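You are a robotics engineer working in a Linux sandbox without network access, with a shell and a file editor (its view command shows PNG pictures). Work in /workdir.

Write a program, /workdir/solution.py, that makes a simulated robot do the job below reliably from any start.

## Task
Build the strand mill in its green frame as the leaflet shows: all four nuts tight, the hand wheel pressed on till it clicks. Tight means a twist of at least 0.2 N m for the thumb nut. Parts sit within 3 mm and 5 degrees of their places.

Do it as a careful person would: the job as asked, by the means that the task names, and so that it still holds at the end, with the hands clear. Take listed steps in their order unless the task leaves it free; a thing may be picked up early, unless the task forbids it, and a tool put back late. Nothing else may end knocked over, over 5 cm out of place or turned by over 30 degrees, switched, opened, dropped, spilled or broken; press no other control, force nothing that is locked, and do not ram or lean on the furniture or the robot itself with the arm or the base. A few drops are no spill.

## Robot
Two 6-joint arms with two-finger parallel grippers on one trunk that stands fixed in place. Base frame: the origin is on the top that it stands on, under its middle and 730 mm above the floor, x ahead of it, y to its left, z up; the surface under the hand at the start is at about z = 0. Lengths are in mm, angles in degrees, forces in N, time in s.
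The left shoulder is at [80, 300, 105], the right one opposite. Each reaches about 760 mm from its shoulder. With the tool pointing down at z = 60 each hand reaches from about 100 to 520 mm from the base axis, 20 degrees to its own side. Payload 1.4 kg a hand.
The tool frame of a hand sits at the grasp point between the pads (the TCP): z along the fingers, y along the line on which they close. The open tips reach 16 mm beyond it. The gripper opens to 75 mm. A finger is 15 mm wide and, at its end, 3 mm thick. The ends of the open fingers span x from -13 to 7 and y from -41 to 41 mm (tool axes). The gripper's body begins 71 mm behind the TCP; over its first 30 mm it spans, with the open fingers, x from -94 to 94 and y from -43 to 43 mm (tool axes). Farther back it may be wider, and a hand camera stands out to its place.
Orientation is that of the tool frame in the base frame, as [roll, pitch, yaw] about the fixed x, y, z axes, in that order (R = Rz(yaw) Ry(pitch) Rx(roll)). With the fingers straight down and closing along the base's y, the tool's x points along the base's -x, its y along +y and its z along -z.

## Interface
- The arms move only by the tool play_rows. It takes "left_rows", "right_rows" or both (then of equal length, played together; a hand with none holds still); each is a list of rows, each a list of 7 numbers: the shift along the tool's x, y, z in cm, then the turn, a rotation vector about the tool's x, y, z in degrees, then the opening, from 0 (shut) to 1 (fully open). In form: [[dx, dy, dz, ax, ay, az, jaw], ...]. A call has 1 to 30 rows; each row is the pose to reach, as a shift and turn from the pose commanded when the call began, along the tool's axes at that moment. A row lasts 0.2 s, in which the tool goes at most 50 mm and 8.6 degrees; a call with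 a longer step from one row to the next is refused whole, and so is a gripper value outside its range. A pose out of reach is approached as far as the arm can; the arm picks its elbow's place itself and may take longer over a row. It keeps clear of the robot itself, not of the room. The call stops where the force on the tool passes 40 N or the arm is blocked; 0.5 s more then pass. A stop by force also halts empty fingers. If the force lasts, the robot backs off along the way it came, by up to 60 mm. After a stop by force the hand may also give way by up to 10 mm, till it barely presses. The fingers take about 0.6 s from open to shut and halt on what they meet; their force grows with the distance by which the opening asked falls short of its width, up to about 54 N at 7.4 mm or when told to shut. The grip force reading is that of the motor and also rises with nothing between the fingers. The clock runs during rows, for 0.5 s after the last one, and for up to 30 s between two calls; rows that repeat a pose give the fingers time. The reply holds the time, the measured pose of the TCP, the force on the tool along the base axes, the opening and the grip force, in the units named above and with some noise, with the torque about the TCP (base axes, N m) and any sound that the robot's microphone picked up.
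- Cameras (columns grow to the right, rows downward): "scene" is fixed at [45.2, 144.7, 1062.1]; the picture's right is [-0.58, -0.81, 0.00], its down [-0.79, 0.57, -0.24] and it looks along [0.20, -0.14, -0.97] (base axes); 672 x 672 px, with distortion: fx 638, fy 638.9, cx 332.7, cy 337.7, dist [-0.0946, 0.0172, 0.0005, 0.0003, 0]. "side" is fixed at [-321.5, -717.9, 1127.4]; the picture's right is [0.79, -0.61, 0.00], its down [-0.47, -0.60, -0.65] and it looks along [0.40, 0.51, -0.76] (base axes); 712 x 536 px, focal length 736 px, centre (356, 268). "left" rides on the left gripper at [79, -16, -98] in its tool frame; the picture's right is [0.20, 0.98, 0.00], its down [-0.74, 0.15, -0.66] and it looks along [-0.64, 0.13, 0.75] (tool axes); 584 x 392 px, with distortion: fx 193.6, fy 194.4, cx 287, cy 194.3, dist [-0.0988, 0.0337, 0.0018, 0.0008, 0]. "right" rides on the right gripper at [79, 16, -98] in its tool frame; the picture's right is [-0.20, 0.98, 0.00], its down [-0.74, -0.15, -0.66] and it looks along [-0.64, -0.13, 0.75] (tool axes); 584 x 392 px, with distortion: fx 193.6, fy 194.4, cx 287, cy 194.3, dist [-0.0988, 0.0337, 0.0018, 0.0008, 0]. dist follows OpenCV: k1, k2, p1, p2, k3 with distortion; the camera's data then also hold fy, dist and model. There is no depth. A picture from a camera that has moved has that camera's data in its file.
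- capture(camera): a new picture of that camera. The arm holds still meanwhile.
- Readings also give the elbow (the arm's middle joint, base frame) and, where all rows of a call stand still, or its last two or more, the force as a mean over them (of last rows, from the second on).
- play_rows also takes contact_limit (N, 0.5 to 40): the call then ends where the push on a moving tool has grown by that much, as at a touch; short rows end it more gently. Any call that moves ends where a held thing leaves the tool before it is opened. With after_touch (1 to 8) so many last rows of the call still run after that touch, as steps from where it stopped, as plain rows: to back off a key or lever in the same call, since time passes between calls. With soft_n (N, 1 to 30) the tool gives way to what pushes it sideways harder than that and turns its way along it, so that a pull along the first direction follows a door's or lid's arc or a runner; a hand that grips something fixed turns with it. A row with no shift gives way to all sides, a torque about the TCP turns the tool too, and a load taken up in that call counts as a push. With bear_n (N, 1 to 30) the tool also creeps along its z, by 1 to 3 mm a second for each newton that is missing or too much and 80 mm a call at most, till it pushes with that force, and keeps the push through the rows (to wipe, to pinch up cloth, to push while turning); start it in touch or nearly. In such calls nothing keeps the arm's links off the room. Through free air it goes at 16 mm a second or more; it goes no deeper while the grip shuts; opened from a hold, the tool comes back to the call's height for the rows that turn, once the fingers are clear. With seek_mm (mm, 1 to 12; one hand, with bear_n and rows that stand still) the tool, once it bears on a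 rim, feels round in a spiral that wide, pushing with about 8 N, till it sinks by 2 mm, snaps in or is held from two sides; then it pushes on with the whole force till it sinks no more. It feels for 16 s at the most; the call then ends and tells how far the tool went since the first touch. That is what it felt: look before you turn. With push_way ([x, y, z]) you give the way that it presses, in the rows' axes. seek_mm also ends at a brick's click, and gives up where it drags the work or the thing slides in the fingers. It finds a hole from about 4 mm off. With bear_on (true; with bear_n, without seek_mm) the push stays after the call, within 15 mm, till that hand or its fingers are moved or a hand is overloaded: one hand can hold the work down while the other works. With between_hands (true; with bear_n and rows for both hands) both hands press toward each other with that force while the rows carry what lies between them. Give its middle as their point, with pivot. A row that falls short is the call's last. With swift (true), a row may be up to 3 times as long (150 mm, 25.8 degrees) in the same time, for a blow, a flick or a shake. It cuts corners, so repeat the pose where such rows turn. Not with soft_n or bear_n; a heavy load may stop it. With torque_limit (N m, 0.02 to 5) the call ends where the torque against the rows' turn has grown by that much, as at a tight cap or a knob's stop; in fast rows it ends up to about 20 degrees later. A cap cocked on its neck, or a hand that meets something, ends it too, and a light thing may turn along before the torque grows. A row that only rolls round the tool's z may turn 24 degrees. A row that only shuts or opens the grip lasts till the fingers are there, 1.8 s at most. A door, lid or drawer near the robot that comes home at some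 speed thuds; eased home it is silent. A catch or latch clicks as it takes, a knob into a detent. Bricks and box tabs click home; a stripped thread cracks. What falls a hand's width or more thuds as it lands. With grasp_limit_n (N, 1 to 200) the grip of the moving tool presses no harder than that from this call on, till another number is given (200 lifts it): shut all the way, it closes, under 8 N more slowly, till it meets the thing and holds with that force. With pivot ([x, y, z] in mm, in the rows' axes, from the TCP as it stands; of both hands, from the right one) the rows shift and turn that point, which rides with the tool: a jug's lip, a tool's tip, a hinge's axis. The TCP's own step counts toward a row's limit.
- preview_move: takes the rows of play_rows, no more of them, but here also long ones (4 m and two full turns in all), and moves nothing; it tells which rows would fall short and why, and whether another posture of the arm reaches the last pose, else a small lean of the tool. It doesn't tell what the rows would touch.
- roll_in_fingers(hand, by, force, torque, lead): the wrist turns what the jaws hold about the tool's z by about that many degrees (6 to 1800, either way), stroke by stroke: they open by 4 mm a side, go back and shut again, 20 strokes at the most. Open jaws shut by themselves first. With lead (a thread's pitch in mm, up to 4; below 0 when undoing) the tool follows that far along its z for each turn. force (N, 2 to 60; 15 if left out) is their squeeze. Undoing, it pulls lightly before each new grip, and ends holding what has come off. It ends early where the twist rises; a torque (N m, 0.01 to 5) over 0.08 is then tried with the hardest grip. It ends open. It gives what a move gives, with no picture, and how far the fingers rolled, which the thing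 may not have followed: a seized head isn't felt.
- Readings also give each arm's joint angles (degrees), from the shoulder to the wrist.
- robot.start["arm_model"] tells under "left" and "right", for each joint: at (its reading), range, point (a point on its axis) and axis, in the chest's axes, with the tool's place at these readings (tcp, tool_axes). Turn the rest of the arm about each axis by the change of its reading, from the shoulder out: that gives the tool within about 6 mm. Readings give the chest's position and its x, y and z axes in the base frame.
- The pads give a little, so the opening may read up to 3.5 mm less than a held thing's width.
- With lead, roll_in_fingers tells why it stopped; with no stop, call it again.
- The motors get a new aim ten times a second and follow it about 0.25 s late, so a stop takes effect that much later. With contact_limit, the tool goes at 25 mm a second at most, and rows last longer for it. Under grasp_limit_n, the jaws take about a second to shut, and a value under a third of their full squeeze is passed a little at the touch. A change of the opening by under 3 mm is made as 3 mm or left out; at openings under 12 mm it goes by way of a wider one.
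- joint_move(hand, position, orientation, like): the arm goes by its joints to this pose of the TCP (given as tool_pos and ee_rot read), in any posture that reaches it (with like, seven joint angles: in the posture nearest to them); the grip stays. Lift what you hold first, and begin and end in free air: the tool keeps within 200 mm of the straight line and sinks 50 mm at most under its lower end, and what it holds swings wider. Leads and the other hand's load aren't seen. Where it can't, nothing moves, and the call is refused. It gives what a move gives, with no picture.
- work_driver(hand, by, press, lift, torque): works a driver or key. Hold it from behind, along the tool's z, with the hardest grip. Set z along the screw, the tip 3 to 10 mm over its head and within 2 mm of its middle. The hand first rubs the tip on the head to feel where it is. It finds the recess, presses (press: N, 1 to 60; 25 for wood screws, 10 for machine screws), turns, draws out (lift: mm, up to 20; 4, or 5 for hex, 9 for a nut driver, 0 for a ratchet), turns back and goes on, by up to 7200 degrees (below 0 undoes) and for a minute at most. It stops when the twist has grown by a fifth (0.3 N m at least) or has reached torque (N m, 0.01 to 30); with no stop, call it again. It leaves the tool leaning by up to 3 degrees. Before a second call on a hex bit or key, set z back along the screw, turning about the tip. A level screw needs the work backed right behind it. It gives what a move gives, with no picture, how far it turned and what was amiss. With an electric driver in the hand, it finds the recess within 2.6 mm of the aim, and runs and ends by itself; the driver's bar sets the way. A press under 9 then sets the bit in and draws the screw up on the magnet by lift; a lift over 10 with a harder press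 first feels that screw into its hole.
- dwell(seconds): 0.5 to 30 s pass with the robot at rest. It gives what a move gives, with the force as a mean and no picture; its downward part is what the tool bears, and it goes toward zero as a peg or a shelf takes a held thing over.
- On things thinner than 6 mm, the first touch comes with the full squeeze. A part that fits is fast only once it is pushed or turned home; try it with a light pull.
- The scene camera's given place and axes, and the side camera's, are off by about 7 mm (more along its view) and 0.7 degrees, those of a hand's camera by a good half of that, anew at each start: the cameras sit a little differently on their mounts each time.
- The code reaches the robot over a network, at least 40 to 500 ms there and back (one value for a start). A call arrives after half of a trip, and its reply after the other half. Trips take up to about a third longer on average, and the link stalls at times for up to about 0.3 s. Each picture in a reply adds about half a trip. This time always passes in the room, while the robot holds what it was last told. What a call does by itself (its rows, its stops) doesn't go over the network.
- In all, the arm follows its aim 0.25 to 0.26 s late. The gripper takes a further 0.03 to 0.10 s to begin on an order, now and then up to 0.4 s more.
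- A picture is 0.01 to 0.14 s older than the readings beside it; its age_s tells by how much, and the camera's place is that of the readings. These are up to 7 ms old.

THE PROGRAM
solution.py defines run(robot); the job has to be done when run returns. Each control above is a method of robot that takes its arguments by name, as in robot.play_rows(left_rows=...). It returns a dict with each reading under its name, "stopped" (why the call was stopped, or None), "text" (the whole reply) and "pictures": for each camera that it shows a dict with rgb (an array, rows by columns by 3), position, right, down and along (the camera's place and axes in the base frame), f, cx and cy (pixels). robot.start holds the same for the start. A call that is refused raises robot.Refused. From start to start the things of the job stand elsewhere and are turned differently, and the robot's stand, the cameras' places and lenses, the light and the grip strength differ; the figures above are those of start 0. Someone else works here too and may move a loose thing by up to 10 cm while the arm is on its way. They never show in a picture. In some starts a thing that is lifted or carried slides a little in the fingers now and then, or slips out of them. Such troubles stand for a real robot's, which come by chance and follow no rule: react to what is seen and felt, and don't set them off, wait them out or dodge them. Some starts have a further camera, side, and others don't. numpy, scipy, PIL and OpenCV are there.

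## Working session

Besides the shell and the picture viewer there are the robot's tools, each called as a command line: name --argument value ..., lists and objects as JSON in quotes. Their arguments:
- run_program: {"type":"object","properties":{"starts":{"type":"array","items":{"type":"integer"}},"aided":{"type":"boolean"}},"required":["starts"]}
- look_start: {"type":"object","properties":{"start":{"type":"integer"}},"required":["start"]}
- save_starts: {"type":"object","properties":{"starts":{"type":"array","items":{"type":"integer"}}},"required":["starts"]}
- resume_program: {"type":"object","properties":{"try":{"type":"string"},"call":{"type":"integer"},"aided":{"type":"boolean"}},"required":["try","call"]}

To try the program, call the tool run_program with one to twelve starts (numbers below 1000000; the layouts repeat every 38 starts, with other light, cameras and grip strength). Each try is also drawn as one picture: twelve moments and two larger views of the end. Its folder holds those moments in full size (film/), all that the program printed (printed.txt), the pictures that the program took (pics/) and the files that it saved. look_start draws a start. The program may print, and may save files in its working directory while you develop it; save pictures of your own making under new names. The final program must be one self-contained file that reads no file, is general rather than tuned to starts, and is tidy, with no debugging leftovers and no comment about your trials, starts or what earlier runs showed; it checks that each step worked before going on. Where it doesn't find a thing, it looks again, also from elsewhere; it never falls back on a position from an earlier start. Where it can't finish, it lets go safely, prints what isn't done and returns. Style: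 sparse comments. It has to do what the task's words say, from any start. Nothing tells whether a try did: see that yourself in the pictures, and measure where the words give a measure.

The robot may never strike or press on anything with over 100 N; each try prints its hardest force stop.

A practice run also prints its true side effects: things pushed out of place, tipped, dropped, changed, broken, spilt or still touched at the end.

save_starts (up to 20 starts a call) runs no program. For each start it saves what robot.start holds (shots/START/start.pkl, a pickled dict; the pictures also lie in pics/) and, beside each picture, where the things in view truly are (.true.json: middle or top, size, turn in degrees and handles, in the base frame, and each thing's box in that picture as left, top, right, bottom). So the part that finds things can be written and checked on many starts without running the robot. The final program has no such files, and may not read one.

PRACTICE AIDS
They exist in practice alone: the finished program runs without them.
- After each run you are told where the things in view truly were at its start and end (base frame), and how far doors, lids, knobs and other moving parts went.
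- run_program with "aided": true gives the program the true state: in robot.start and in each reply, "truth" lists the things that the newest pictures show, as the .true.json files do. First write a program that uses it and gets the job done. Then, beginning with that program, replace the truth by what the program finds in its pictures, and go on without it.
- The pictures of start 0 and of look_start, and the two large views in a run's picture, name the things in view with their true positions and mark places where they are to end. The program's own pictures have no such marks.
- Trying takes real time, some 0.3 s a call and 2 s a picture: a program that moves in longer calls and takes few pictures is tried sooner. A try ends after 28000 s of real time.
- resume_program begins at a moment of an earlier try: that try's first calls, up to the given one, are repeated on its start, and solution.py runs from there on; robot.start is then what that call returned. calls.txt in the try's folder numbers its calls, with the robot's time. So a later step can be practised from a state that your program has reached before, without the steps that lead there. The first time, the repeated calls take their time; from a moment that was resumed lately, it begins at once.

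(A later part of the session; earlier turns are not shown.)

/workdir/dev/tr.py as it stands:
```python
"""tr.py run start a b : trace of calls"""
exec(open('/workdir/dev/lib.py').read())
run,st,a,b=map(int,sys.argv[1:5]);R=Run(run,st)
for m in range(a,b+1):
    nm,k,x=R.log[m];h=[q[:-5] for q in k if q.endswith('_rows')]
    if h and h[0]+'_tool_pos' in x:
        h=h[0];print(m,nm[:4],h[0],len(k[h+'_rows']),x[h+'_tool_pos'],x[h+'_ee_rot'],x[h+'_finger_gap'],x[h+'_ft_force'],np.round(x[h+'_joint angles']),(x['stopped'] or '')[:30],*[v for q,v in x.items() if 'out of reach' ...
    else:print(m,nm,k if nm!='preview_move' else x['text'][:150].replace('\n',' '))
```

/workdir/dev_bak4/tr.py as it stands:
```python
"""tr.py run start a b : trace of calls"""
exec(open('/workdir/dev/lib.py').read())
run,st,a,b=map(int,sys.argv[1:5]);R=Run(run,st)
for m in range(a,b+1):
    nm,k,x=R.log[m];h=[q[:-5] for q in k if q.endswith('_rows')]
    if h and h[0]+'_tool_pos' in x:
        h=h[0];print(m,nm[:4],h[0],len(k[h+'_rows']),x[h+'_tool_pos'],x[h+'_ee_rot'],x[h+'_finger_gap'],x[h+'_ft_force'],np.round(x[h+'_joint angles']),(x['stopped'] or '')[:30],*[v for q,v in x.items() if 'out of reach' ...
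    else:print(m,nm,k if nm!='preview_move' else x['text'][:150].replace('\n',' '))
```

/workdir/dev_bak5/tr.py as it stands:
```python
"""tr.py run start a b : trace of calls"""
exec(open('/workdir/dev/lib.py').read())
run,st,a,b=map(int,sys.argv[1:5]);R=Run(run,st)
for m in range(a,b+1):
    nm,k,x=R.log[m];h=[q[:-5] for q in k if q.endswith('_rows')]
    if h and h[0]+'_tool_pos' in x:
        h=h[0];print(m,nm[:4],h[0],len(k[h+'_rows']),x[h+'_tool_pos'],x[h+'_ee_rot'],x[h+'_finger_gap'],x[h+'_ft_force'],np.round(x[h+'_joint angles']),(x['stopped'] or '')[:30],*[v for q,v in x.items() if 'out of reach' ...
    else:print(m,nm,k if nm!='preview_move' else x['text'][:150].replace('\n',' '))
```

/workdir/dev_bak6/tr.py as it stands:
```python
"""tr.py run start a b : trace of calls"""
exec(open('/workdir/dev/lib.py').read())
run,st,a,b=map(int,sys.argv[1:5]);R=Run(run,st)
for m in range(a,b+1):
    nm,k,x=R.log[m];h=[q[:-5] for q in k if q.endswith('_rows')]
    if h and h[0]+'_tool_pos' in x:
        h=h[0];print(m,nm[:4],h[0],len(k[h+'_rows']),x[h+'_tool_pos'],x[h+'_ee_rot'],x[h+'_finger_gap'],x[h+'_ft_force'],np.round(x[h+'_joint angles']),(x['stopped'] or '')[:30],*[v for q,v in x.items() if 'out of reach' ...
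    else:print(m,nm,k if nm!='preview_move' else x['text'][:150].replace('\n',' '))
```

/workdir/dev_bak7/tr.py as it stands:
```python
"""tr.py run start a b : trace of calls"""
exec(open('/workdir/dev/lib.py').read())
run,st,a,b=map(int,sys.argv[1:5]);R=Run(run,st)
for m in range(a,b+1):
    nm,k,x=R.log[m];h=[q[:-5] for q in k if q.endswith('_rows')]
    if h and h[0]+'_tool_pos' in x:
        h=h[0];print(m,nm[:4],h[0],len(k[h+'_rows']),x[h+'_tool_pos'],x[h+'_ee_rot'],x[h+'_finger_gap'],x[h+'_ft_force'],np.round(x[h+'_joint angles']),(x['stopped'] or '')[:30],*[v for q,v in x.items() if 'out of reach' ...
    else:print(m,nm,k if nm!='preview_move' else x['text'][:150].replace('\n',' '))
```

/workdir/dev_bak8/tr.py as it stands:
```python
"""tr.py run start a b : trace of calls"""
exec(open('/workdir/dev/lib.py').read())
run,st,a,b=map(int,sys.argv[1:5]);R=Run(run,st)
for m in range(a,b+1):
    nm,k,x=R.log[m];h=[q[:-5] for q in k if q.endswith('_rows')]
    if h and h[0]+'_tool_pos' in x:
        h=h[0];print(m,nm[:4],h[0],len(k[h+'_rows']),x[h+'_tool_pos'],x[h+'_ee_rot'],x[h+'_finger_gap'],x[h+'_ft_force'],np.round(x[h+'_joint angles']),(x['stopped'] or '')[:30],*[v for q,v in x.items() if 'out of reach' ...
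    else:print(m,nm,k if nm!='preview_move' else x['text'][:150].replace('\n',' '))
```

```bash
cd /workdir/dev; python3 tr.py 44 112 160 200 | cut -c1-220; grep -n "does not\|not " ../runs/044_start112/out.txt | cut -c1-160 | head -60
```

```text
160 play r 6 [332.0, -34.8, 183.1] [-178.5, 23.8, -176.9] 25.1 [-3.1, -3.0, -2.0] [ 48.  17.   0.  71.  75. 108.  42.] 
161 capture {'camera': 'right'}
162 play r 21 [211.5, -593.4, 353.8] [-175.3, 48.8, 122.8] 25.1 [1.0, -1.1, 2.8] [-62.  -5.   0.  64.  72.  91.  -3.] 
163 play l 18 [184.2, 205.8, 116.0] [178.6, 3.9, 163.2] 75.0 [1.0, -1.4, 1.4] [ 35. -20.   0. 122.  74.  92.  18.] 
164 capture {'camera': 'left'}
165 play l 12 [187.4, 209.4, 78.7] [173.4, 21.5, -129.4] 35.0 [0.4, 0.0, 0.6] [ 42. -19.   0. 130.  77. 111.  96.] 
166 capture {'camera': 'left'}
167 play l 4 [185.8, 210.4, 67.2] [172.7, 21.8, -129.9] 35.0 [1.0, -1.1, 0.1] [ 43. -18.   0. 132.  74. 111.  96.] 
168 play l 3 [185.2, 208.5, 57.8] [175.2, 21.7, -128.1] 35.0 [1.3, 0.0, 0.6] [ 43. -20.   0. 135.  71. 111.  98.] 
169 play l 2 [184.6, 207.4, 57.7] [175.7, 22.0, -128.1] 35.0 [1.8, -0.4, 0.8] [ 44. -20.   0. 135.  71. 111.  98.] 
170 play l 2 [185.3, 207.3, 58.1] [175.8, 22.0, -127.7] 35.0 [-0.5, 0.7, -1.2] [ 44. -20.   0. 135.  71. 111.  98.] 
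171 capture {'camera': 'left'}
172 play l 4 [184.9, 207.2, 38.8] [176.0, 22.0, -127.5] 35.0 [0.7, -0.4, 0.8] [ 44. -19.   0. 139.  66. 111.  98.] 
173 play l 2 [184.8, 207.7, 38.9] [176.0, 22.0, -127.4] 35.0 [1.3, -2.0, 0.3] [ 44. -19.   0. 139.  66. 111.  98.] 
174 play l 2 [184.5, 207.6, 38.9] [176.1, 22.3, -127.0] 35.0 [0.8, 0.7, 0.4] [ 44. -19.   0. 139.  67. 112.  99.] 
175 play l 2 [184.5, 207.6, 38.9] [176.1, 22.3, -127.0] 35.0 [0.3, 0.5, -0.4] [ 44. -19.   0. 139.  67. 112.  99.] 
176 play l 5 [187.0, 207.6, 67.9] [176.1, 22.3, -126.7] 35.0 [-0.4, 0.1, -1.3] [ 44. -20.   0. 133.  74. 112.  99.] 
177 play l 12 [183.5, 206.5, 113.2] [178.4, 3.7, 164.5] 75.0 [1.0, 0.2, -0.5] [ 35. -20.   0. 123.  74.  93.  19.] 
178 capture {'camera': 'left'}
179 preview_move every row is in reach
180 play l 18 [189.7, 211.0, 79.8] [-172.7, 24.0, 56.8] 35.0 [1.2, -1.1, 0.5] [  26.  -16.    0.  129.   79.   67. -101.] 
181 capture {'camera': 'left'}
182 play l 4 [188.2, 212.2, 68.1] [-172.9, 24.2, 56.2] 35.0 [0.9, 0.3, 0.5] [  25.  -16.    0.  132.   76.   67. -102.] 
183 play l 3 [185.3, 210.6, 60.5] [-174.8, 24.2, 56.3] 35.0 [1.6, 0.1, -0.4] [  26.  -19.    0.  134.   73.   67. -101.] 
184 play l 2 [185.3, 210.1, 61.2] [-175.2, 24.3, 56.4] 35.0 [1.8, -0.7, 1.3] [  26.  -19.    0.  135.   73.   67. -100.] 
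185 play l 2 [184.5, 209.7, 60.8] [-175.2, 24.3, 56.2] 35.0 [0.9, -0.2, 0.8] [  26.  -19.    0.  135.   73.   67. -100.] 
186 play l 3 [184.5, 209.6, 72.7] [-174.9, 24.3, 56.2] 35.0 [-1.0, 0.6, -1.5] [  26.  -20.    0.  132.   76.   67. -100.] 
187 preview_move every row is in reach
188 play l 19 [184.1, 203.5, 115.3] [179.1, 3.6, 163.5] 75.0 [1.0, 0.1, 0.9] [ 35. -19.   0. 122.  74.  92.  18.] 
189 capture {'camera': 'left'}
190 preview_move every row is in reach
191 play l 18 [188.0, 210.1, 79.9] [-172.8, 23.9, 56.5] 35.0 [0.9, -0.1, 1.3] [  26.  -17.    0.  129.   79.   68. -101.] 
192 capture {'camera': 'left'}
193 play l 4 [186.7, 211.4, 68.1] [-172.8, 24.1, 56.5] 35.0 [1.6, 0.2, 0.1] [  26.  -17.    0.  132.   76.   67. -101.] 
194 play l 3 [183.9, 211.7, 59.8] [-174.8, 24.3, 56.4] 35.0 [1.2, -0.6, 0.7] [  26.  -19.    0.  135.   73.   67. -101.] 
195 play l 2 [183.9, 211.2, 59.8] [-174.8, 24.3, 56.3] 35.0 [0.4, -0.2, -0.3] [  26.  -19.    0.  135.   73.   67. -101.] 
196 play l 2 [183.2, 210.7, 60.2] [-174.8, 24.3, 56.3] 35.0 [0.2, 0.8, -1.4] [  26.  -19.    0.  135.   73.   67. -100.] 
197 play l 3 [182.5, 211.6, 72.0] [-173.8, 24.5, 56.9] 35.0 [-1.0, 0.2, -0.6] [  26.  -19.    0.  132.   77.   67. -101.] 
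198 preview_move every row is in reach
199 preview_move every row is in reach
200 play l 19 [181.8, 206.0, 113.7] [178.9, 3.6, 163.7] 75.0 [2.2, -1.6, 0.6] [ 35. -20.   0. 123.  74.  92.  18.] 
193:>> TROUBLE 175 the left hand does not get to the spacer block
204:>> TROUBLE 185 the left hand does not get to the spacer block
215:>> TROUBLE 196 the left hand does not get to the spacer block
226:>> TROUBLE 207 the left hand does not get to the spacer block
237:>> TROUBLE 216 the left hand does not get to the spacer block
248:>> TROUBLE 226 the left hand does not get to the spacer block
276:>> TROUBLE 267 the left hand does not get to the spacer block
321:>> TROUBLE 320 the left hand does not get to the red roller
330:>> TROUBLE 329 the left hand does not get to the red roller
339:>> TROUBLE 338 the left hand does not get to the red roller
348:>> TROUBLE 347 the left hand does not get to the red roller
357:>> TROUBLE 356 the left hand does not get to the red roller
366:>> TROUBLE 365 the left hand does not get to the red roller
471:>> TROUBLE 498 the red roller does not go in
482:>> TROUBLE 518 the left hand does not get to the red roller
490:>> TROUBLE 526 the left hand does not get to the red roller
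498:>> TROUBLE 534 the left hand does not get to the red roller
506:>> TROUBLE 543 the left hand does not get to the red roller
514:>> TROUBLE 552 the left hand does not get to the red roller
522:>> TROUBLE 561 the left hand does not get to the red roller
523:>> GAVE UP the left hand does not get to the red roller
```

```bash
cd /workdir/dev; cat chain.py; sed -n 185,240p ../runs/044_start112/out.txt | cut -c1-200
```

```text
# ---------------------------------------------------------------- the arm's geometry, from the foot of its first axis

LINKS = ((0, 0, 0), (20, 0, 105), (0, 0, 264), (245.05, 0, 59.9), (0, 0, -74), (0, 0, 0))
AXES = (2, 1, 1, 1, 0, 2)
FLANGE = pose((-44, 0, -166.3), DOWN)
LOWEST = np.array([-140, -55, -62, -178, -88, -118])
HIGHEST = np.array([140, 118, 85, -2, 88, 118])
STIFFNESS = np.array([2.5, 3.5, 3.5, 0.22, 0.165, 0.165])  # N m a degree
MASSES = ((1, (0, 0, 132), 1.4), (2, (122, 0, 30), 1.0), (3, (0, 0, -37), 0.45), (4, (0, 0, -20), 0.4),
          (5, (0, 0, -66), 0.7))


def chain(q):
    """Poses of the six links and the tool, for any array of joint angles."""
    q = np.radians(q)
    T, out = np.eye(4), []
    for j, (link, axis) in enumerate(zip(LINKS, AXES)):
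        step = np.tile(pose(link), q.shape[:-1] + (1, 1))
        a, b = (axis + 1) % 3, (axis + 2) % 3
        step[..., a, a] = step[..., b, b] = np.cos(q[..., j])
        step[..., b, a] = np.sin(q[..., j])
        step[..., a, b] = -step[..., b, a]
        T = T @ step
        out.append(T)
    return np.stack(out + [T @ FLANGE], -3)


def joints(T):
    """Joint angles for any array of tool poses; beyond reach the elbow's angle is out of its range."""
    wrist = T @ inv(FLANGE)
    x, y, z = (wrist[..., k, 3] for k in range(3))
    swing = np.arctan2(y, x)
    c, s = np.cos(swing)[..., None], np.sin(swing)[..., None]
    ahead, side = c * wrist[..., 0, :3] + s * wrist[..., 1, :3], c * wrist[..., 1, :3] - s * wrist[..., 0, :3]
    pitch = np.arctan2(ahead[..., 2], wrist[..., 2, 2])
    pitch = np.where(pitch > 2, pitch - 2 * np.pi, pitch)
    r = np.hypot(x, y) - LINKS[4][2] * np.sin(pitch) - LINKS[1][0]
    h = z - LINKS[4][2] * np.cos(pitch) - LINKS[1][2]
    upper, fore = LINKS[2][2], norm(LINKS[3])
    bend = np.arccos(np.clip((r * r + h * h - upper ** 2 - fore ** 2) / (2 * upper * fore), -1, 1))
    shoulder = np.arctan2(r, h) - np.arctan2(fore * np.sin(bend), upper + fore * np.cos(bend))
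    elbow = bend - np.arctan2(LINKS[3][0], LINKS[3][2])
    tilt, roll = -np.arcsin(np.clip(side[..., 2], -1, 1)), np.arctan2(side[..., 0], side[..., 1])
    return np.degrees(np.stack([swing, shoulder, elbow, pitch - shoulder - elbow, tilt, roll], -1))


def leeway(q):
    return np.minimum(q - LOWEST, HIGHEST - q).min(-1)


def levers(q, way):
    """Torque on each joint, in N m, for each newton that the hand pushes along a way (in the foot's axes)."""
    links = chain(q)
    axes = np.stack([links[..., j, :3, axis] for j, axis in enumerate(AXES)], -2)
    return np.cross(axes, links[..., 6:, :3, 3] - links[..., :6, :3, 3]) @ way / 1000


def gravity(q, load):
    """Torque of the arm's weight and its load on each joint, in N m."""
    links = chain(q)
    torque = np.zeros(np.shape(q))
    for link, at, mass in MASSES + ((6, (0, 0, 0), load),):
        centre = links[..., link, :3, :] @ (*at, 1)
        for j in range(min(link + 1, 6)):
            moment = np.cross(centre - links[..., j, :3, 3], -0.00981 * mass * EZ)
            torque[..., j] += (moment * links[..., j, :3, AXES[j]]).sum(-1)
    return torque


def finger_shape(side):
    levels = [[(6.3, 0, 16.6), (-6.4, 0, 16.6), (5.3, 3.4, 16.6), (-5.4, 3.4, 16.6)]]
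    for z, front, back, ridge, thick in ((-3, 8.2, -27, 0.8, 9.5), (-25, 4.2, -46.5, 3.9, 15.7),
                                         (-52, 4.7, -75, 2.6, 28.4), (-66, 4.7, -90, 2.6, 32)):
        y = 0.063 * (15 - z)
        levels.append([(front, y, z), (back, y, z), (ridge, thick, z), (back + 3, y + 3, z)])
    return [Solid(np.array(a + b) * (1, side, 1), "finger") for a, b in zip(levels, levels[1:])]


FINGERS = {side: finger_shape(side) for side in (-1, 1)}
PALM = [box((-94, 5), pm(45), (-101, -65), "finger")]
WRIST = [prism(ring(-44, 0, 31, 8), -135, -101, "finger"), box((-15, 80), pm(14), (-134, -114), "finger"),
         box((70, 100), pm(30), (-124, -88), "finger")]
SIGHT_LINE = [Solid([(x, y, z) for x, w, z in ((75, 16, -92), (20, 3, -10), (19, 3, -12)) for y in pm(w)], "finger")]
LIMBS = ([prism(ring(5, 0, 50, 8), 0, 140, "finger")],
         [box(pm(34), pm(42), (-30, 298), "finger")],
         [box((-35, 90), pm(45), (-35, 95), "finger"), box((90, 280), pm(36), (25, 95), "finger")],
         [box((-35, 92), pm(36), (-108, 0), "finger")],
         [box(pm(34), pm(34), (-40, 34), "finger")])
FOOT = [box(pm(38), pm(102), (0, 12), "finger"), box(pm(40), pm(42), (0, 70), "finger")]
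MAST = [prism(ring(0, 0, 50, 12), 0, 65, "finger"), prism(ring(0, 0, 36, 8), 65, 120, "finger"),
        Solid([(x + dx, y, z) for x, y in ring(0, 0, 28, 8) for dx, z in ((5, 100), (-160, 560))], "finger")]


def hand_scene(T, gap):
    return [(FINGERS[side], T @ pose(EY * side * gap / 2)) for side in (-1, 1)] + [(PALM, T)]
  review brass block [-21.46 124.49  13.  ] 0.16
  review spacer block [-150.79  191.35   15.5 ] 0.23
  review thumb nut [-137.91  -75.81    8.  ] 0.23
  review thumb nut [-129.87  139.5     8.  ] 0.25
# 164 done t=283
plan spacer block [-150.79  191.35   15.5 ] left left spacer block 3 3.0
  locate spacer block 0.87 a0.90 n139 s0.8 True 166 [ 0.27  0.12 -0.24] [-0.17 -0.14 -0.14  0.18 -0.05 -0.08]
  locate spacer block 0.86 a0.91 n146 s0.5 True 171 [ 0.38 -0.45  0.26] [ 0.02  0.05 -0.05  0.06 -0.02 -0.02]
>> TROUBLE 175 the left hand does not get to the spacer block
plan spacer block [-150.14  191.67   15.5 ] left left spacer block 3 3.0
  recognise 178 [('space', '0.93/132', '1.0'), ('space', '0.93/120', '1.0'), ('thumb', '0.28/12', '1.0')]
  locate spacer block 0.93 a0.94 n138 s0.2 True 178 [0.03 0.07 0.04] [ 0.    0.01  0.06 -0.02  0.02  0.  ]
  review brass block [-23.75 125.07  13.  ] 0.17
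  review spacer block [-150.46  191.34   15.5 ] 0.23
  review thumb nut [-138.8   -70.75    8.  ] 0.27
  review thumb nut [-130.96  140.95    8.  ] 0.28
# 178 done t=304
plan spacer block [-150.46  191.34   15.5 ] left left spacer block 3 3.0
  locate spacer block 0.89 a0.91 n144 s0.5 True 181 [0.27 0.89 0.1 ] [ 0.03  0.01  0.06 -0.07  0.06  0.01]
>> TROUBLE 185 the left hand does not get to the spacer block
plan spacer block [-151.    192.09   15.5 ] left left spacer block 15 3.0
  recognise 189 [('space', '0.91/127', '1.0'), ('space', '0.91/116', '1.0'), ('thumb', '0.30/14', '1.0')]
  locate spacer block 0.91 a0.94 n133 s0.2 True 189 [ 0.02 -0.02  0.01] [-0.01 -0.   -0.09 -0.    0.01  0.  ]
  review brass block [-23.75 125.07  13.  ] 0.16
  review spacer block [-150.76  191.17   15.5 ] 0.24
  review thumb nut [-138.8   -70.75    8.  ] 0.27
  review thumb nut [-130.96  140.95    8.  ] 0.27
# 189 done t=322
plan spacer block [-150.76  191.17   15.5 ] left left spacer block 15 3.0
  locate spacer block 0.90 a0.91 n139 s0.6 True 192 [0.42 0.8  0.31] [ 0.07  0.06  0.19 -0.09  0.03  0.03]
>> TROUBLE 196 the left hand does not get to the spacer block
plan spacer block [-151.14  191.98   15.5 ] left left spacer block 15 3.0
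  recognise 201 [('space', '0.91/127', '1.0'), ('space', '0.91/115', '1.0'), ('thumb', '0.30/14', '1.0')]
  locate spacer block 0.91 a0.92 n133 s0.2 True 201 [ 0.03 -0.02  0.01] [-0.01 -0.   -0.08 -0.    0.01  0.  ]
  review brass block [-21.46 124.53  13.  ] 0.15
  review spacer block [-150.93  191.13   15.5 ] 0.22
  review thumb nut [-138.8   -70.75    8.  ] 0.26
  review thumb nut [-130.96  140.95    8.  ] 0.26
# 201 done t=340
plan spacer block [-150.93  191.13   15.5 ] left left spacer block 15 3.0
  locate spacer block 0.88 a0.91 n138 s0.5 True 203 [ 0.93  0.32 -0.27] [-0.08 -0.02 -0.14  0.07 -0.03 -0.03]
>> TROUBLE 207 the left hand does not get to the spacer block
plan spacer block [-150.63  192.07   15.5 ] left None 19 0.0
  recognise 210 [('space', '0.91/127', '1.0'), ('space', '0.91/116', '1.0'), ('thumb', '0.28/12', '1.0')]
  locate spacer block 0.90 a0.93 n132 s0.4 True 210 [ 0.05 -0.05  0.02] [-0.01 -0.   -0.2  -0.01  0.02  0.  ]
  review brass block [-23.78 125.08  13.  ] 0.17
  review spacer block [-150.55  191.5    15.5 ] 0.23
  review thumb nut [-140.24  -70.59    8.  ] 0.27
  review thumb nut [-130.96  140.95    8.  ] 0.26
# 210 done t=356
plan spacer block [-150.55  191.5    15.5 ] left None 19 0.0
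  locate spacer block 0.83 a0.91 n136 s0.6 True 212 [-0.92  0.31 -0.2 ] [-0.   -0.01  0.06  0.1  -0.07  0.02]
>> TROUBLE 216 the left hand does not get to the spacer block
plan spacer block [-151.34  190.94   15.5 ] left None 19 0.0
  recognise 219 [('space', '0.90/126', '1.0'), ('space', '0.90/114', '1.0'), ('thumb', '0.30/14', '1.0')]
  locate spacer block 0.89 a0.92 n132 s0.2 True 219 [0.02 0.08 0.05] [-0.    0.01  0.05 -0.02  0.03  0.  ]
```

```bash
cd /workdir/dev; cat plan.py
```

```text
# ---------------------------------------------------------------- choosing how to take a part

LIFT = 32.0
SKEWS = np.array([pose(R=rot((a, b, c)))
                  for a, b in ((0, 0), (11, 0), (-11, 0), (0, 11), (0, -11)) for c in (0, 15, -15)])
RAKES = np.array([pose(R=rot(EY * ahead) @ rot(EX * aside) @ rot(EZ * spin) @ DOWN)
                  for ahead in range(-45, 46, 15) for aside in range(-30, 31, 15) for spin in (0, 180)])
TILTS = np.array([[pose(R=rot(way * angle)) for way in (EX, -EX, EY, -EY)] for angle in range(0, 61, 6)])


class Seat:
    """Where a part belongs. Distances count back against the way in: where the part meets the seat's mouth, where it
    is clear of the frame, from where it may slide in alone, and where it stops till it is turned or pressed."""

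    def __init__(self, name, kind, T, mouth, clear, fall=0.0, stop=0.0, way=-EZ):
        self.name, self.kind, self.T, self.way = name, kind, T, way
        self.mouth, self.clear, self.fall, self.stop = mouth, clear, fall, stop
        self.part, self.done = None, False

    def out(self, T, distance):
        return shifted(T, -self.way * distance)


def seats():
    """The leaflet's steps in order, each a list of places to fill."""
    towers = (("left", TOWER_Y), ("right", -TOWER_Y))
    return [
        [Seat(f"lower {n} brass block", BRASS, pose((0, y, 58.3)), 83, 99, 24) for n, y in towers],
        [Seat("steel roller", STEEL, pose((0, 0, 71)), 15, 86, 6)],
        [Seat(f"{n} spacer block", SPACER, pose((0, y, 86.8)), 57, 73, 12) for n, y in towers],
        [Seat("red roller", RED, pose((0, 0, 102)), 15, 56, 3)],
        [Seat(f"upper {n} brass block", BRASS, pose((0, y, 115.3), rot(OVER)), 26, 42, 9) for n, y in towers],
        [Seat(f"{n} clamp bar", BAR, pose((0, y, 132.3)), 19, 33, 6) for n, y in towers],
        [Seat(f"{m} {n} thumb nut", NUT, pose((x, y, 144.3)), 11, 27, stop=5.7)
         for m, x in (("back", STUD_X), ("front", -STUD_X)) for n, y in towers],
        [Seat("hand wheel", WHEEL, pose((0, SHAFT_END - 9.5, 71), rot((90, 0, 0))), 15, 31, stop=2, way=EY)],
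        [Seat("strand guide", GUIDE, pose((POCKET_X, 0, 57)), 16, 31, 6)]]


def tightness(room):
    return np.where(room > 1.2, np.maximum(8 - room, 0) ** 2 / 7, np.inf)


def opening(width, play=16):
    return np.minimum(75.0, width + play)


def skewed(T):
    """Poses that the fingers may take a part to be in, as it will give way to them."""
    return pose(T[:3, 3]) @ SKEWS @ pose(R=T[:3, :3])


def tipped(kind, place, rest):
    """Poses on the table from which a part falls into a rest."""
    poses = place @ TILTS @ rest
    poses[..., 2, 3] -= carry(poses, kind.corners)[..., 2].min(-1)
    heights = poses[..., 2, :] @ (*kind.solids[0].points.mean(0), 1)
    rising = np.minimum.accumulate(np.diff(heights, axis=0)) > 0
    return np.vstack([poses[0, :1]] + [poses[k][rising[k + 1]] for k in (3, 8)])


def rakes(part, bearing, gap):
    """Poses of the hand, fingertips just over the table, from which it pushes a part that way, and their overhang."""
    place = flat(*part.T[:2, 3], 0, bearing)
    corners = carry(inv(place) @ part.T, part.kind.corners)
    tips = carry(RAKES, np.vstack([hull(FINGERS[side]).wires[True] + EY * side * gap / 2 for side in (-1, 1)]))
    top = corners[:, 2].max()
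    heights = tips[..., 2] - tips[..., 2].min(1, keepdims=True) + np.clip(0.3 * top, 2.5, 8)
    high, low = (np.where(heights < z, tips[..., 0], -np.inf).max(1) for z in (top + 2, 4 + 0.3 * top))
    tools = RAKES.copy()
    behind, aside = corners[:, 0].min() - 6 - high, (TIP - PAD) * -RAKES[:, 1, 2]
    tools[:, :3, 3] = np.c_[behind, aside, (heights - tips[..., 2])[:, 0]]
    return place @ tools, high - low


class Ends:
    """The grasps of a part at one end of a move: costs by posture at once, and by room as they are asked for.
    Where the part may have several poses, the others cost so much for each degree from the first."""

    def __init__(self, arm, room, kind, poses, seat=None, held=False, among=True, price=1.0):
        self.arm, self.room, self.kind, self.seat = arm, room, kind, seat
        self.grasps, self.widths, self.extra = (inv(arm.grip)[None], [arm.width], 0) if held else (
            kind.grasps, kind.widths, kind.costs)
        poses = np.reshape(poses, (-1, 4, 4))
        self.T, self.same, self.poses = poses[0], np.tile(kind.same, (len(poses), 1, 1)), product(poses, kind.same)
        self.tools = self.poses[:, None] @ self.grasps
        self.costs = np.full(self.tools.shape[:2], np.inf)
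        self.checked, self.falls = np.zeros(self.costs.shape, bool), np.zeros(self.costs.shape)
        usable = (self.tools[..., 2, 2] < -0.2) & among
        if usable.any():
            self.costs[usable] = self.posture_costs(self.tools[usable], (usable * self.widths)[usable])
            self.costs += np.repeat(price * norm(rotvec(inv(poses[0]) @ poses), axis=1), len(kind.same))[:, None]

    def posture_costs(self, tools, widths):
        arm, seat = self.arm, self.seat
        costs = (np.degrees(np.arccos(np.minimum(-tools[:, 2, 2], 1))) / 28) ** 2
        if seat and seat.kind is WHEEL:
            wrist = levers(arm.solve(tools, rough=True), seat.way @ arm.foot[:3, :3])[:, 3:]
            costs = costs / 4 + (norm(wrist, axis=1) / 0.06) ** 2
        safe, sure = arm.own_room(arm.solve(tools, rough=True), opening(widths, self.room.play))
        costs += np.where(sure > 1, 30 * ramp(safe, 25, -20), np.inf)
        costs += 8 * ramp(tools[:, 2, 0], 0.1, 0.7) + arm.qualms(tools)
        way, marks = (seat.way, (0, seat.mouth + 4, seat.clear)) if seat else (-EZ, (0, LIFT))
        return costs + np.max([posture_cost(arm.solve(shifted(tools, -way * d), rough=True)) for d in marks], 0)

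    def check(self, k, g):
        T, width, seat = self.tools[k, g], self.widths[g], self.seat
        self.checked[k, g] = True
        if not seat:
            tools = np.array([shifted(T, EZ * z) for z in (LIFT, 15, 1.5)])
            gap = opening(width, 0.75 * self.room.play)
            self.costs[k, g] += tightness(self.room.clearance(self.arm, tools, gap, enough=1.2).min())
            self.costs[k, g] += 20 * ramp(self.room.distance(SIGHT_LINE, tools).min(), 4, -1)
            if self.costs[k, g] < np.inf and not self.arm.allows(tools, gap, 1 + 2 * self.room.care):
                self.costs[k, g] = np.inf
            return
        heights = np.r_[np.arange(0, seat.fall + 1, 3), np.linspace(seat.fall, seat.clear, 5)[1:]]
        tools = np.array([seat.out(T, d) for d in heights])
        enough = np.where(heights >= seat.fall, 1.2, -np.inf)
        rooms = np.minimum.accumulate(self.room.clearance(self.arm, tools, width + 6, enough=enough)[::-1])[::-1]
        costs = (tightness(rooms) + heights / 3)[heights <= seat.fall]
        self.costs[k, g] += costs.min()
        self.falls[k, g] = heights[costs.argmin()]


class Move:
    """The cheapest grasp that suits both ends. grasp is the hand's pose in the part, T the part's at the far end,
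    and rest the part's once it is let go."""

    def __init__(self, part=None, pick=None, put=None, budget=np.inf):
        self.cost, self.part = np.inf, part
        ends = [end for end in (put, pick) if end]
        while ends:
            total = sum(end.costs.min(0) for end in ends) + put.extra
            g = total.argmin()
            if not total[g] < budget:
                break
            ways = [end.costs[:, g].argmin() for end in ends]
            unchecked = [(end, k) for end, k in zip(ends, ways) if not end.checked[k, g]]
            if unchecked:
                unchecked[0][0].check(unchecked[0][1], g)
                continue
            same = pick.same[ways[1]] if pick else np.eye(4)
            self.cost, self.arm, self.seat, self.width = total[g], put.arm, put.seat, put.widths[g]
            self.grip, self.fall = inv(same @ put.grasps[g]), put.falls[ways[0], g]
            self.T, self.rest = put.poses[ways[0]] @ inv(same), put.T @ put.same[ways[0]] @ inv(same)
            if pick:
                self.grasp, self.gap = inv(part.T) @ pick.tools[ways[1], g], opening(self.width, pick.room.play)
            break

    def __lt__(self, other):
        return self.cost < other.cost


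class Planner(Bench):
    def stations(self, part, arms, count=4):
        """Free places on the table that suit these arms."""
        spots = np.mgrid[130:431:25, -400:401:25, 12:13].reshape(3, -1).T
        spots = carry(self.arms[0].origin @ inv(self.arms[0].base), spots)
        items = [(FRAME, np.eye(4))] + self.things([part]) + self.robot_items(parked=True)
        items += [(LEAFLET, self.leaflet)] * (self.leaflet is not None)
        free = np.min([hull(solids).distance(carry(inv(T), spots)[:, None], 200) for solids, T in items], 0)
        free -= min(45, norm(part.kind.corners, axis=1).max())
        cost = np.where(free > 14, (np.maximum(70 - free, 0) / 25) ** 2, np.inf)
        cost += 6 * ramp(norm(spots, axis=1), 190, 110)
        cost += sum(((norm(spots[:, :2] - arm.foot[:2, 3], axis=1) - 290) / 70) ** 2 for arm in arms)
        chosen = []
        for k in np.argsort(cost)[:np.isfinite(cost).sum()]:
            if len(chosen) < count and all(norm(spots[k] - p) > 60 for p in chosen):
                chosen.append(spots[k])
        return chosen

    def direct(self, parts, empty, arms):
        """The best move of one of the parts straight into one of the empty seats."""
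        best = Move()
        for part, arm in itertools.product(parts, arms):
            room = self.room(arm, [part])
            pick = None if arm.part else Ends(arm, room, part.kind, part.T)
            for seat in empty:
                best = min(best, Move(part, pick, Ends(arm, room, part.kind, seat.T, seat, not pick), best.cost))
        return best

    def relay(self, part, empty, budget=np.inf, onward=True, skew=False):
        """The best move to a place on the table from which the part can go on to a seat, or lies a better way up."""
        kind, best = part.kind, Move()
        rooms = {arm: self.room(arm, [part]) for arm in self.arms}
        picks = {arm: None for arm in self.arms if arm.part} or {
            arm: Ends(arm, rooms[arm], kind, skewed(part.T) if skew else part.T) for arm in self.arms}
        puts = {arm: [Ends(arm, rooms[arm], kind, seat.T, seat) for seat in empty] for arm in self.arms if onward}
        pairs = itertools.product(picks, self.arms) if onward else zip(picks, picks)
        routes = [(first, second, spot) for first, second in pairs for spot in self.stations(part, {first, second})]
        wanted = empty[0].T if kind is BRASS and empty else kind.rests[0]
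        extras = [kind.turnover(rest, part.T if onward or not empty else wanted) / 4
                  + 25 * part.shifts * (kind.turnover(rest, part.T) < 25 and not onward) for rest in kind.rests]
        for extra, rest in sorted(zip(extras, kind.rests), key=lambda pair: pair[0]):
            options = []
            for (first, second, spot), yaw in itertools.product(routes, kind.yaws(rest, 30)):
                pick, poses = picks[first], tipped(kind, flat(*spot[:2], 0, yaw), rest)
                if extra + 6 > budget or rooms[first].distance(kind.solids, shifted(poses[:1], EZ * 10), False)[0] < 9:
                    continue
                taking = pick.costs.min(0) if pick else 0.0
                down = Ends(first, rooms[first], kind, poses if kind.turnover(rest, part.T) > 25 else poses[0],
                            held=not pick, among=np.isfinite(taking), price=0.25)
                bound, up, later = (taking + down.costs.min(0) + down.extra).min(), None, 0.0
                if bound + extra < budget:
                    if onward:
                        up = Ends(second, rooms[second], kind, poses[0])
                        later = min((up.costs.min(0) + put.costs.min(0) + up.extra).min() for put in puts[second])
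                    options.append((bound + later + extra, later + extra, pick, down, up))
            for bound, later, pick, down, up in sorted(options, key=lambda option: option[0]):
                if not bound < budget - 2:
                    break
                move = Move(part, pick, down, budget - later)
                move.cost += extra
                if onward and move.cost < np.inf:
                    move.cost += min(Move(part, up, put, budget - move.cost) for put in puts[up.arm]).cost
                best = min(best, move)
                budget = min(budget, best.cost)
        return best

    def nudge(self, part):
        """The best push along the table that brings a hemmed-in part to where it is easy to take:
        cost, arm, the hand's first pose, the part's shift, and the opening."""
        kind, best = part.kind, (np.inf,)
        gap, rooms = min(25.0, kind.widths.min() / 2 + 2), {arm: self.room(arm, [part]) for arm in self.arms}
        for arm, bearing in itertools.product(self.arms, range(0, 360, 15)):
            room, way = rooms[arm], rot(EZ * bearing) @ EX
            if way[0] < -0.1 and carry(inv(arm.foot), part.T[:3, 3])[0] < 120:
                continue
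            tools, costs = rakes(part, bearing, gap)
            costs = costs / 3 + (tools[:, 2, 1] / 0.3) ** 2 + (tools[:, 2, 0] / 0.5) ** 2 + arm.qualms(tools)
            worst, need = np.zeros(len(tools)), min(4, room.distance(kind.solids, shifted(part.T, EZ * 5)[None])[0] - 1)
            for length, lift in [(-6, LIFT), (-6, 12)] + [(length, 0) for length in range(-6, 130, 12)]:
                left = np.flatnonzero(costs + worst + length / 8 < best[0])
                place = shifted(part.T, way * max(length, 0))
                if not len(left) or room.distance(kind.solids, shifted(place, EZ * 5)[None])[0] < need:
                    break
                at = shifted(tools[left], way * (length + 6) + EZ * lift)
                worst[left] = np.maximum(worst[left], posture_cost(arm.solve(at, rough=True)) + 2 * tightness(
                    room.clearance(arm, shifted(at, EZ), gap, fine=False)))
                cost = (costs + worst).min() + length / 8
                if length > 0 and length % 24 == 18 and cost < best[0]:
                    budget = min(25, best[0] - cost)
                    later = min(Move(part, None, Ends(a, rooms[a], kind, place), budget) for a in self.arms).cost
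                    while (costs + worst).min() + length / 8 + later < best[0]:
                        k = (costs + worst).argmin()
                        path = np.array([shifted(tools[k], d) for d in (EZ * LIFT, EZ * 15, EZ, way * 20)])
                        if arm.allows(path, gap, 2):
                            best = costs[k] + worst[k] + length / 8 + later, arm, tools[k], way * length, gap
                        else:
                            costs[k] = np.inf
        return best

    def plan(self, parts, empty):
        """The best next move for the empty seats; a block is turned right over only where no other will do."""
        suited = [part for part in parts if part.kind is not BRASS or BRASS.turnover(part.T, empty[0].T) < 135]
        if 0 < len(suited) < len(parts):
            best = self.plan(suited, empty)
            if best.cost < np.inf:
                return best
        best = self.direct(parts, empty, [arm for arm in self.arms if arm.part] or self.arms)
        for limit, onward, skew in ((24, True, False), (70, True, True), (999, False, True)):
            for part in parts:
                if best.cost > limit:
                    move = self.relay(part, empty, best.cost - 12, onward, skew)
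                    move.cost += 12
                    best = min(best, move)
        return best
```

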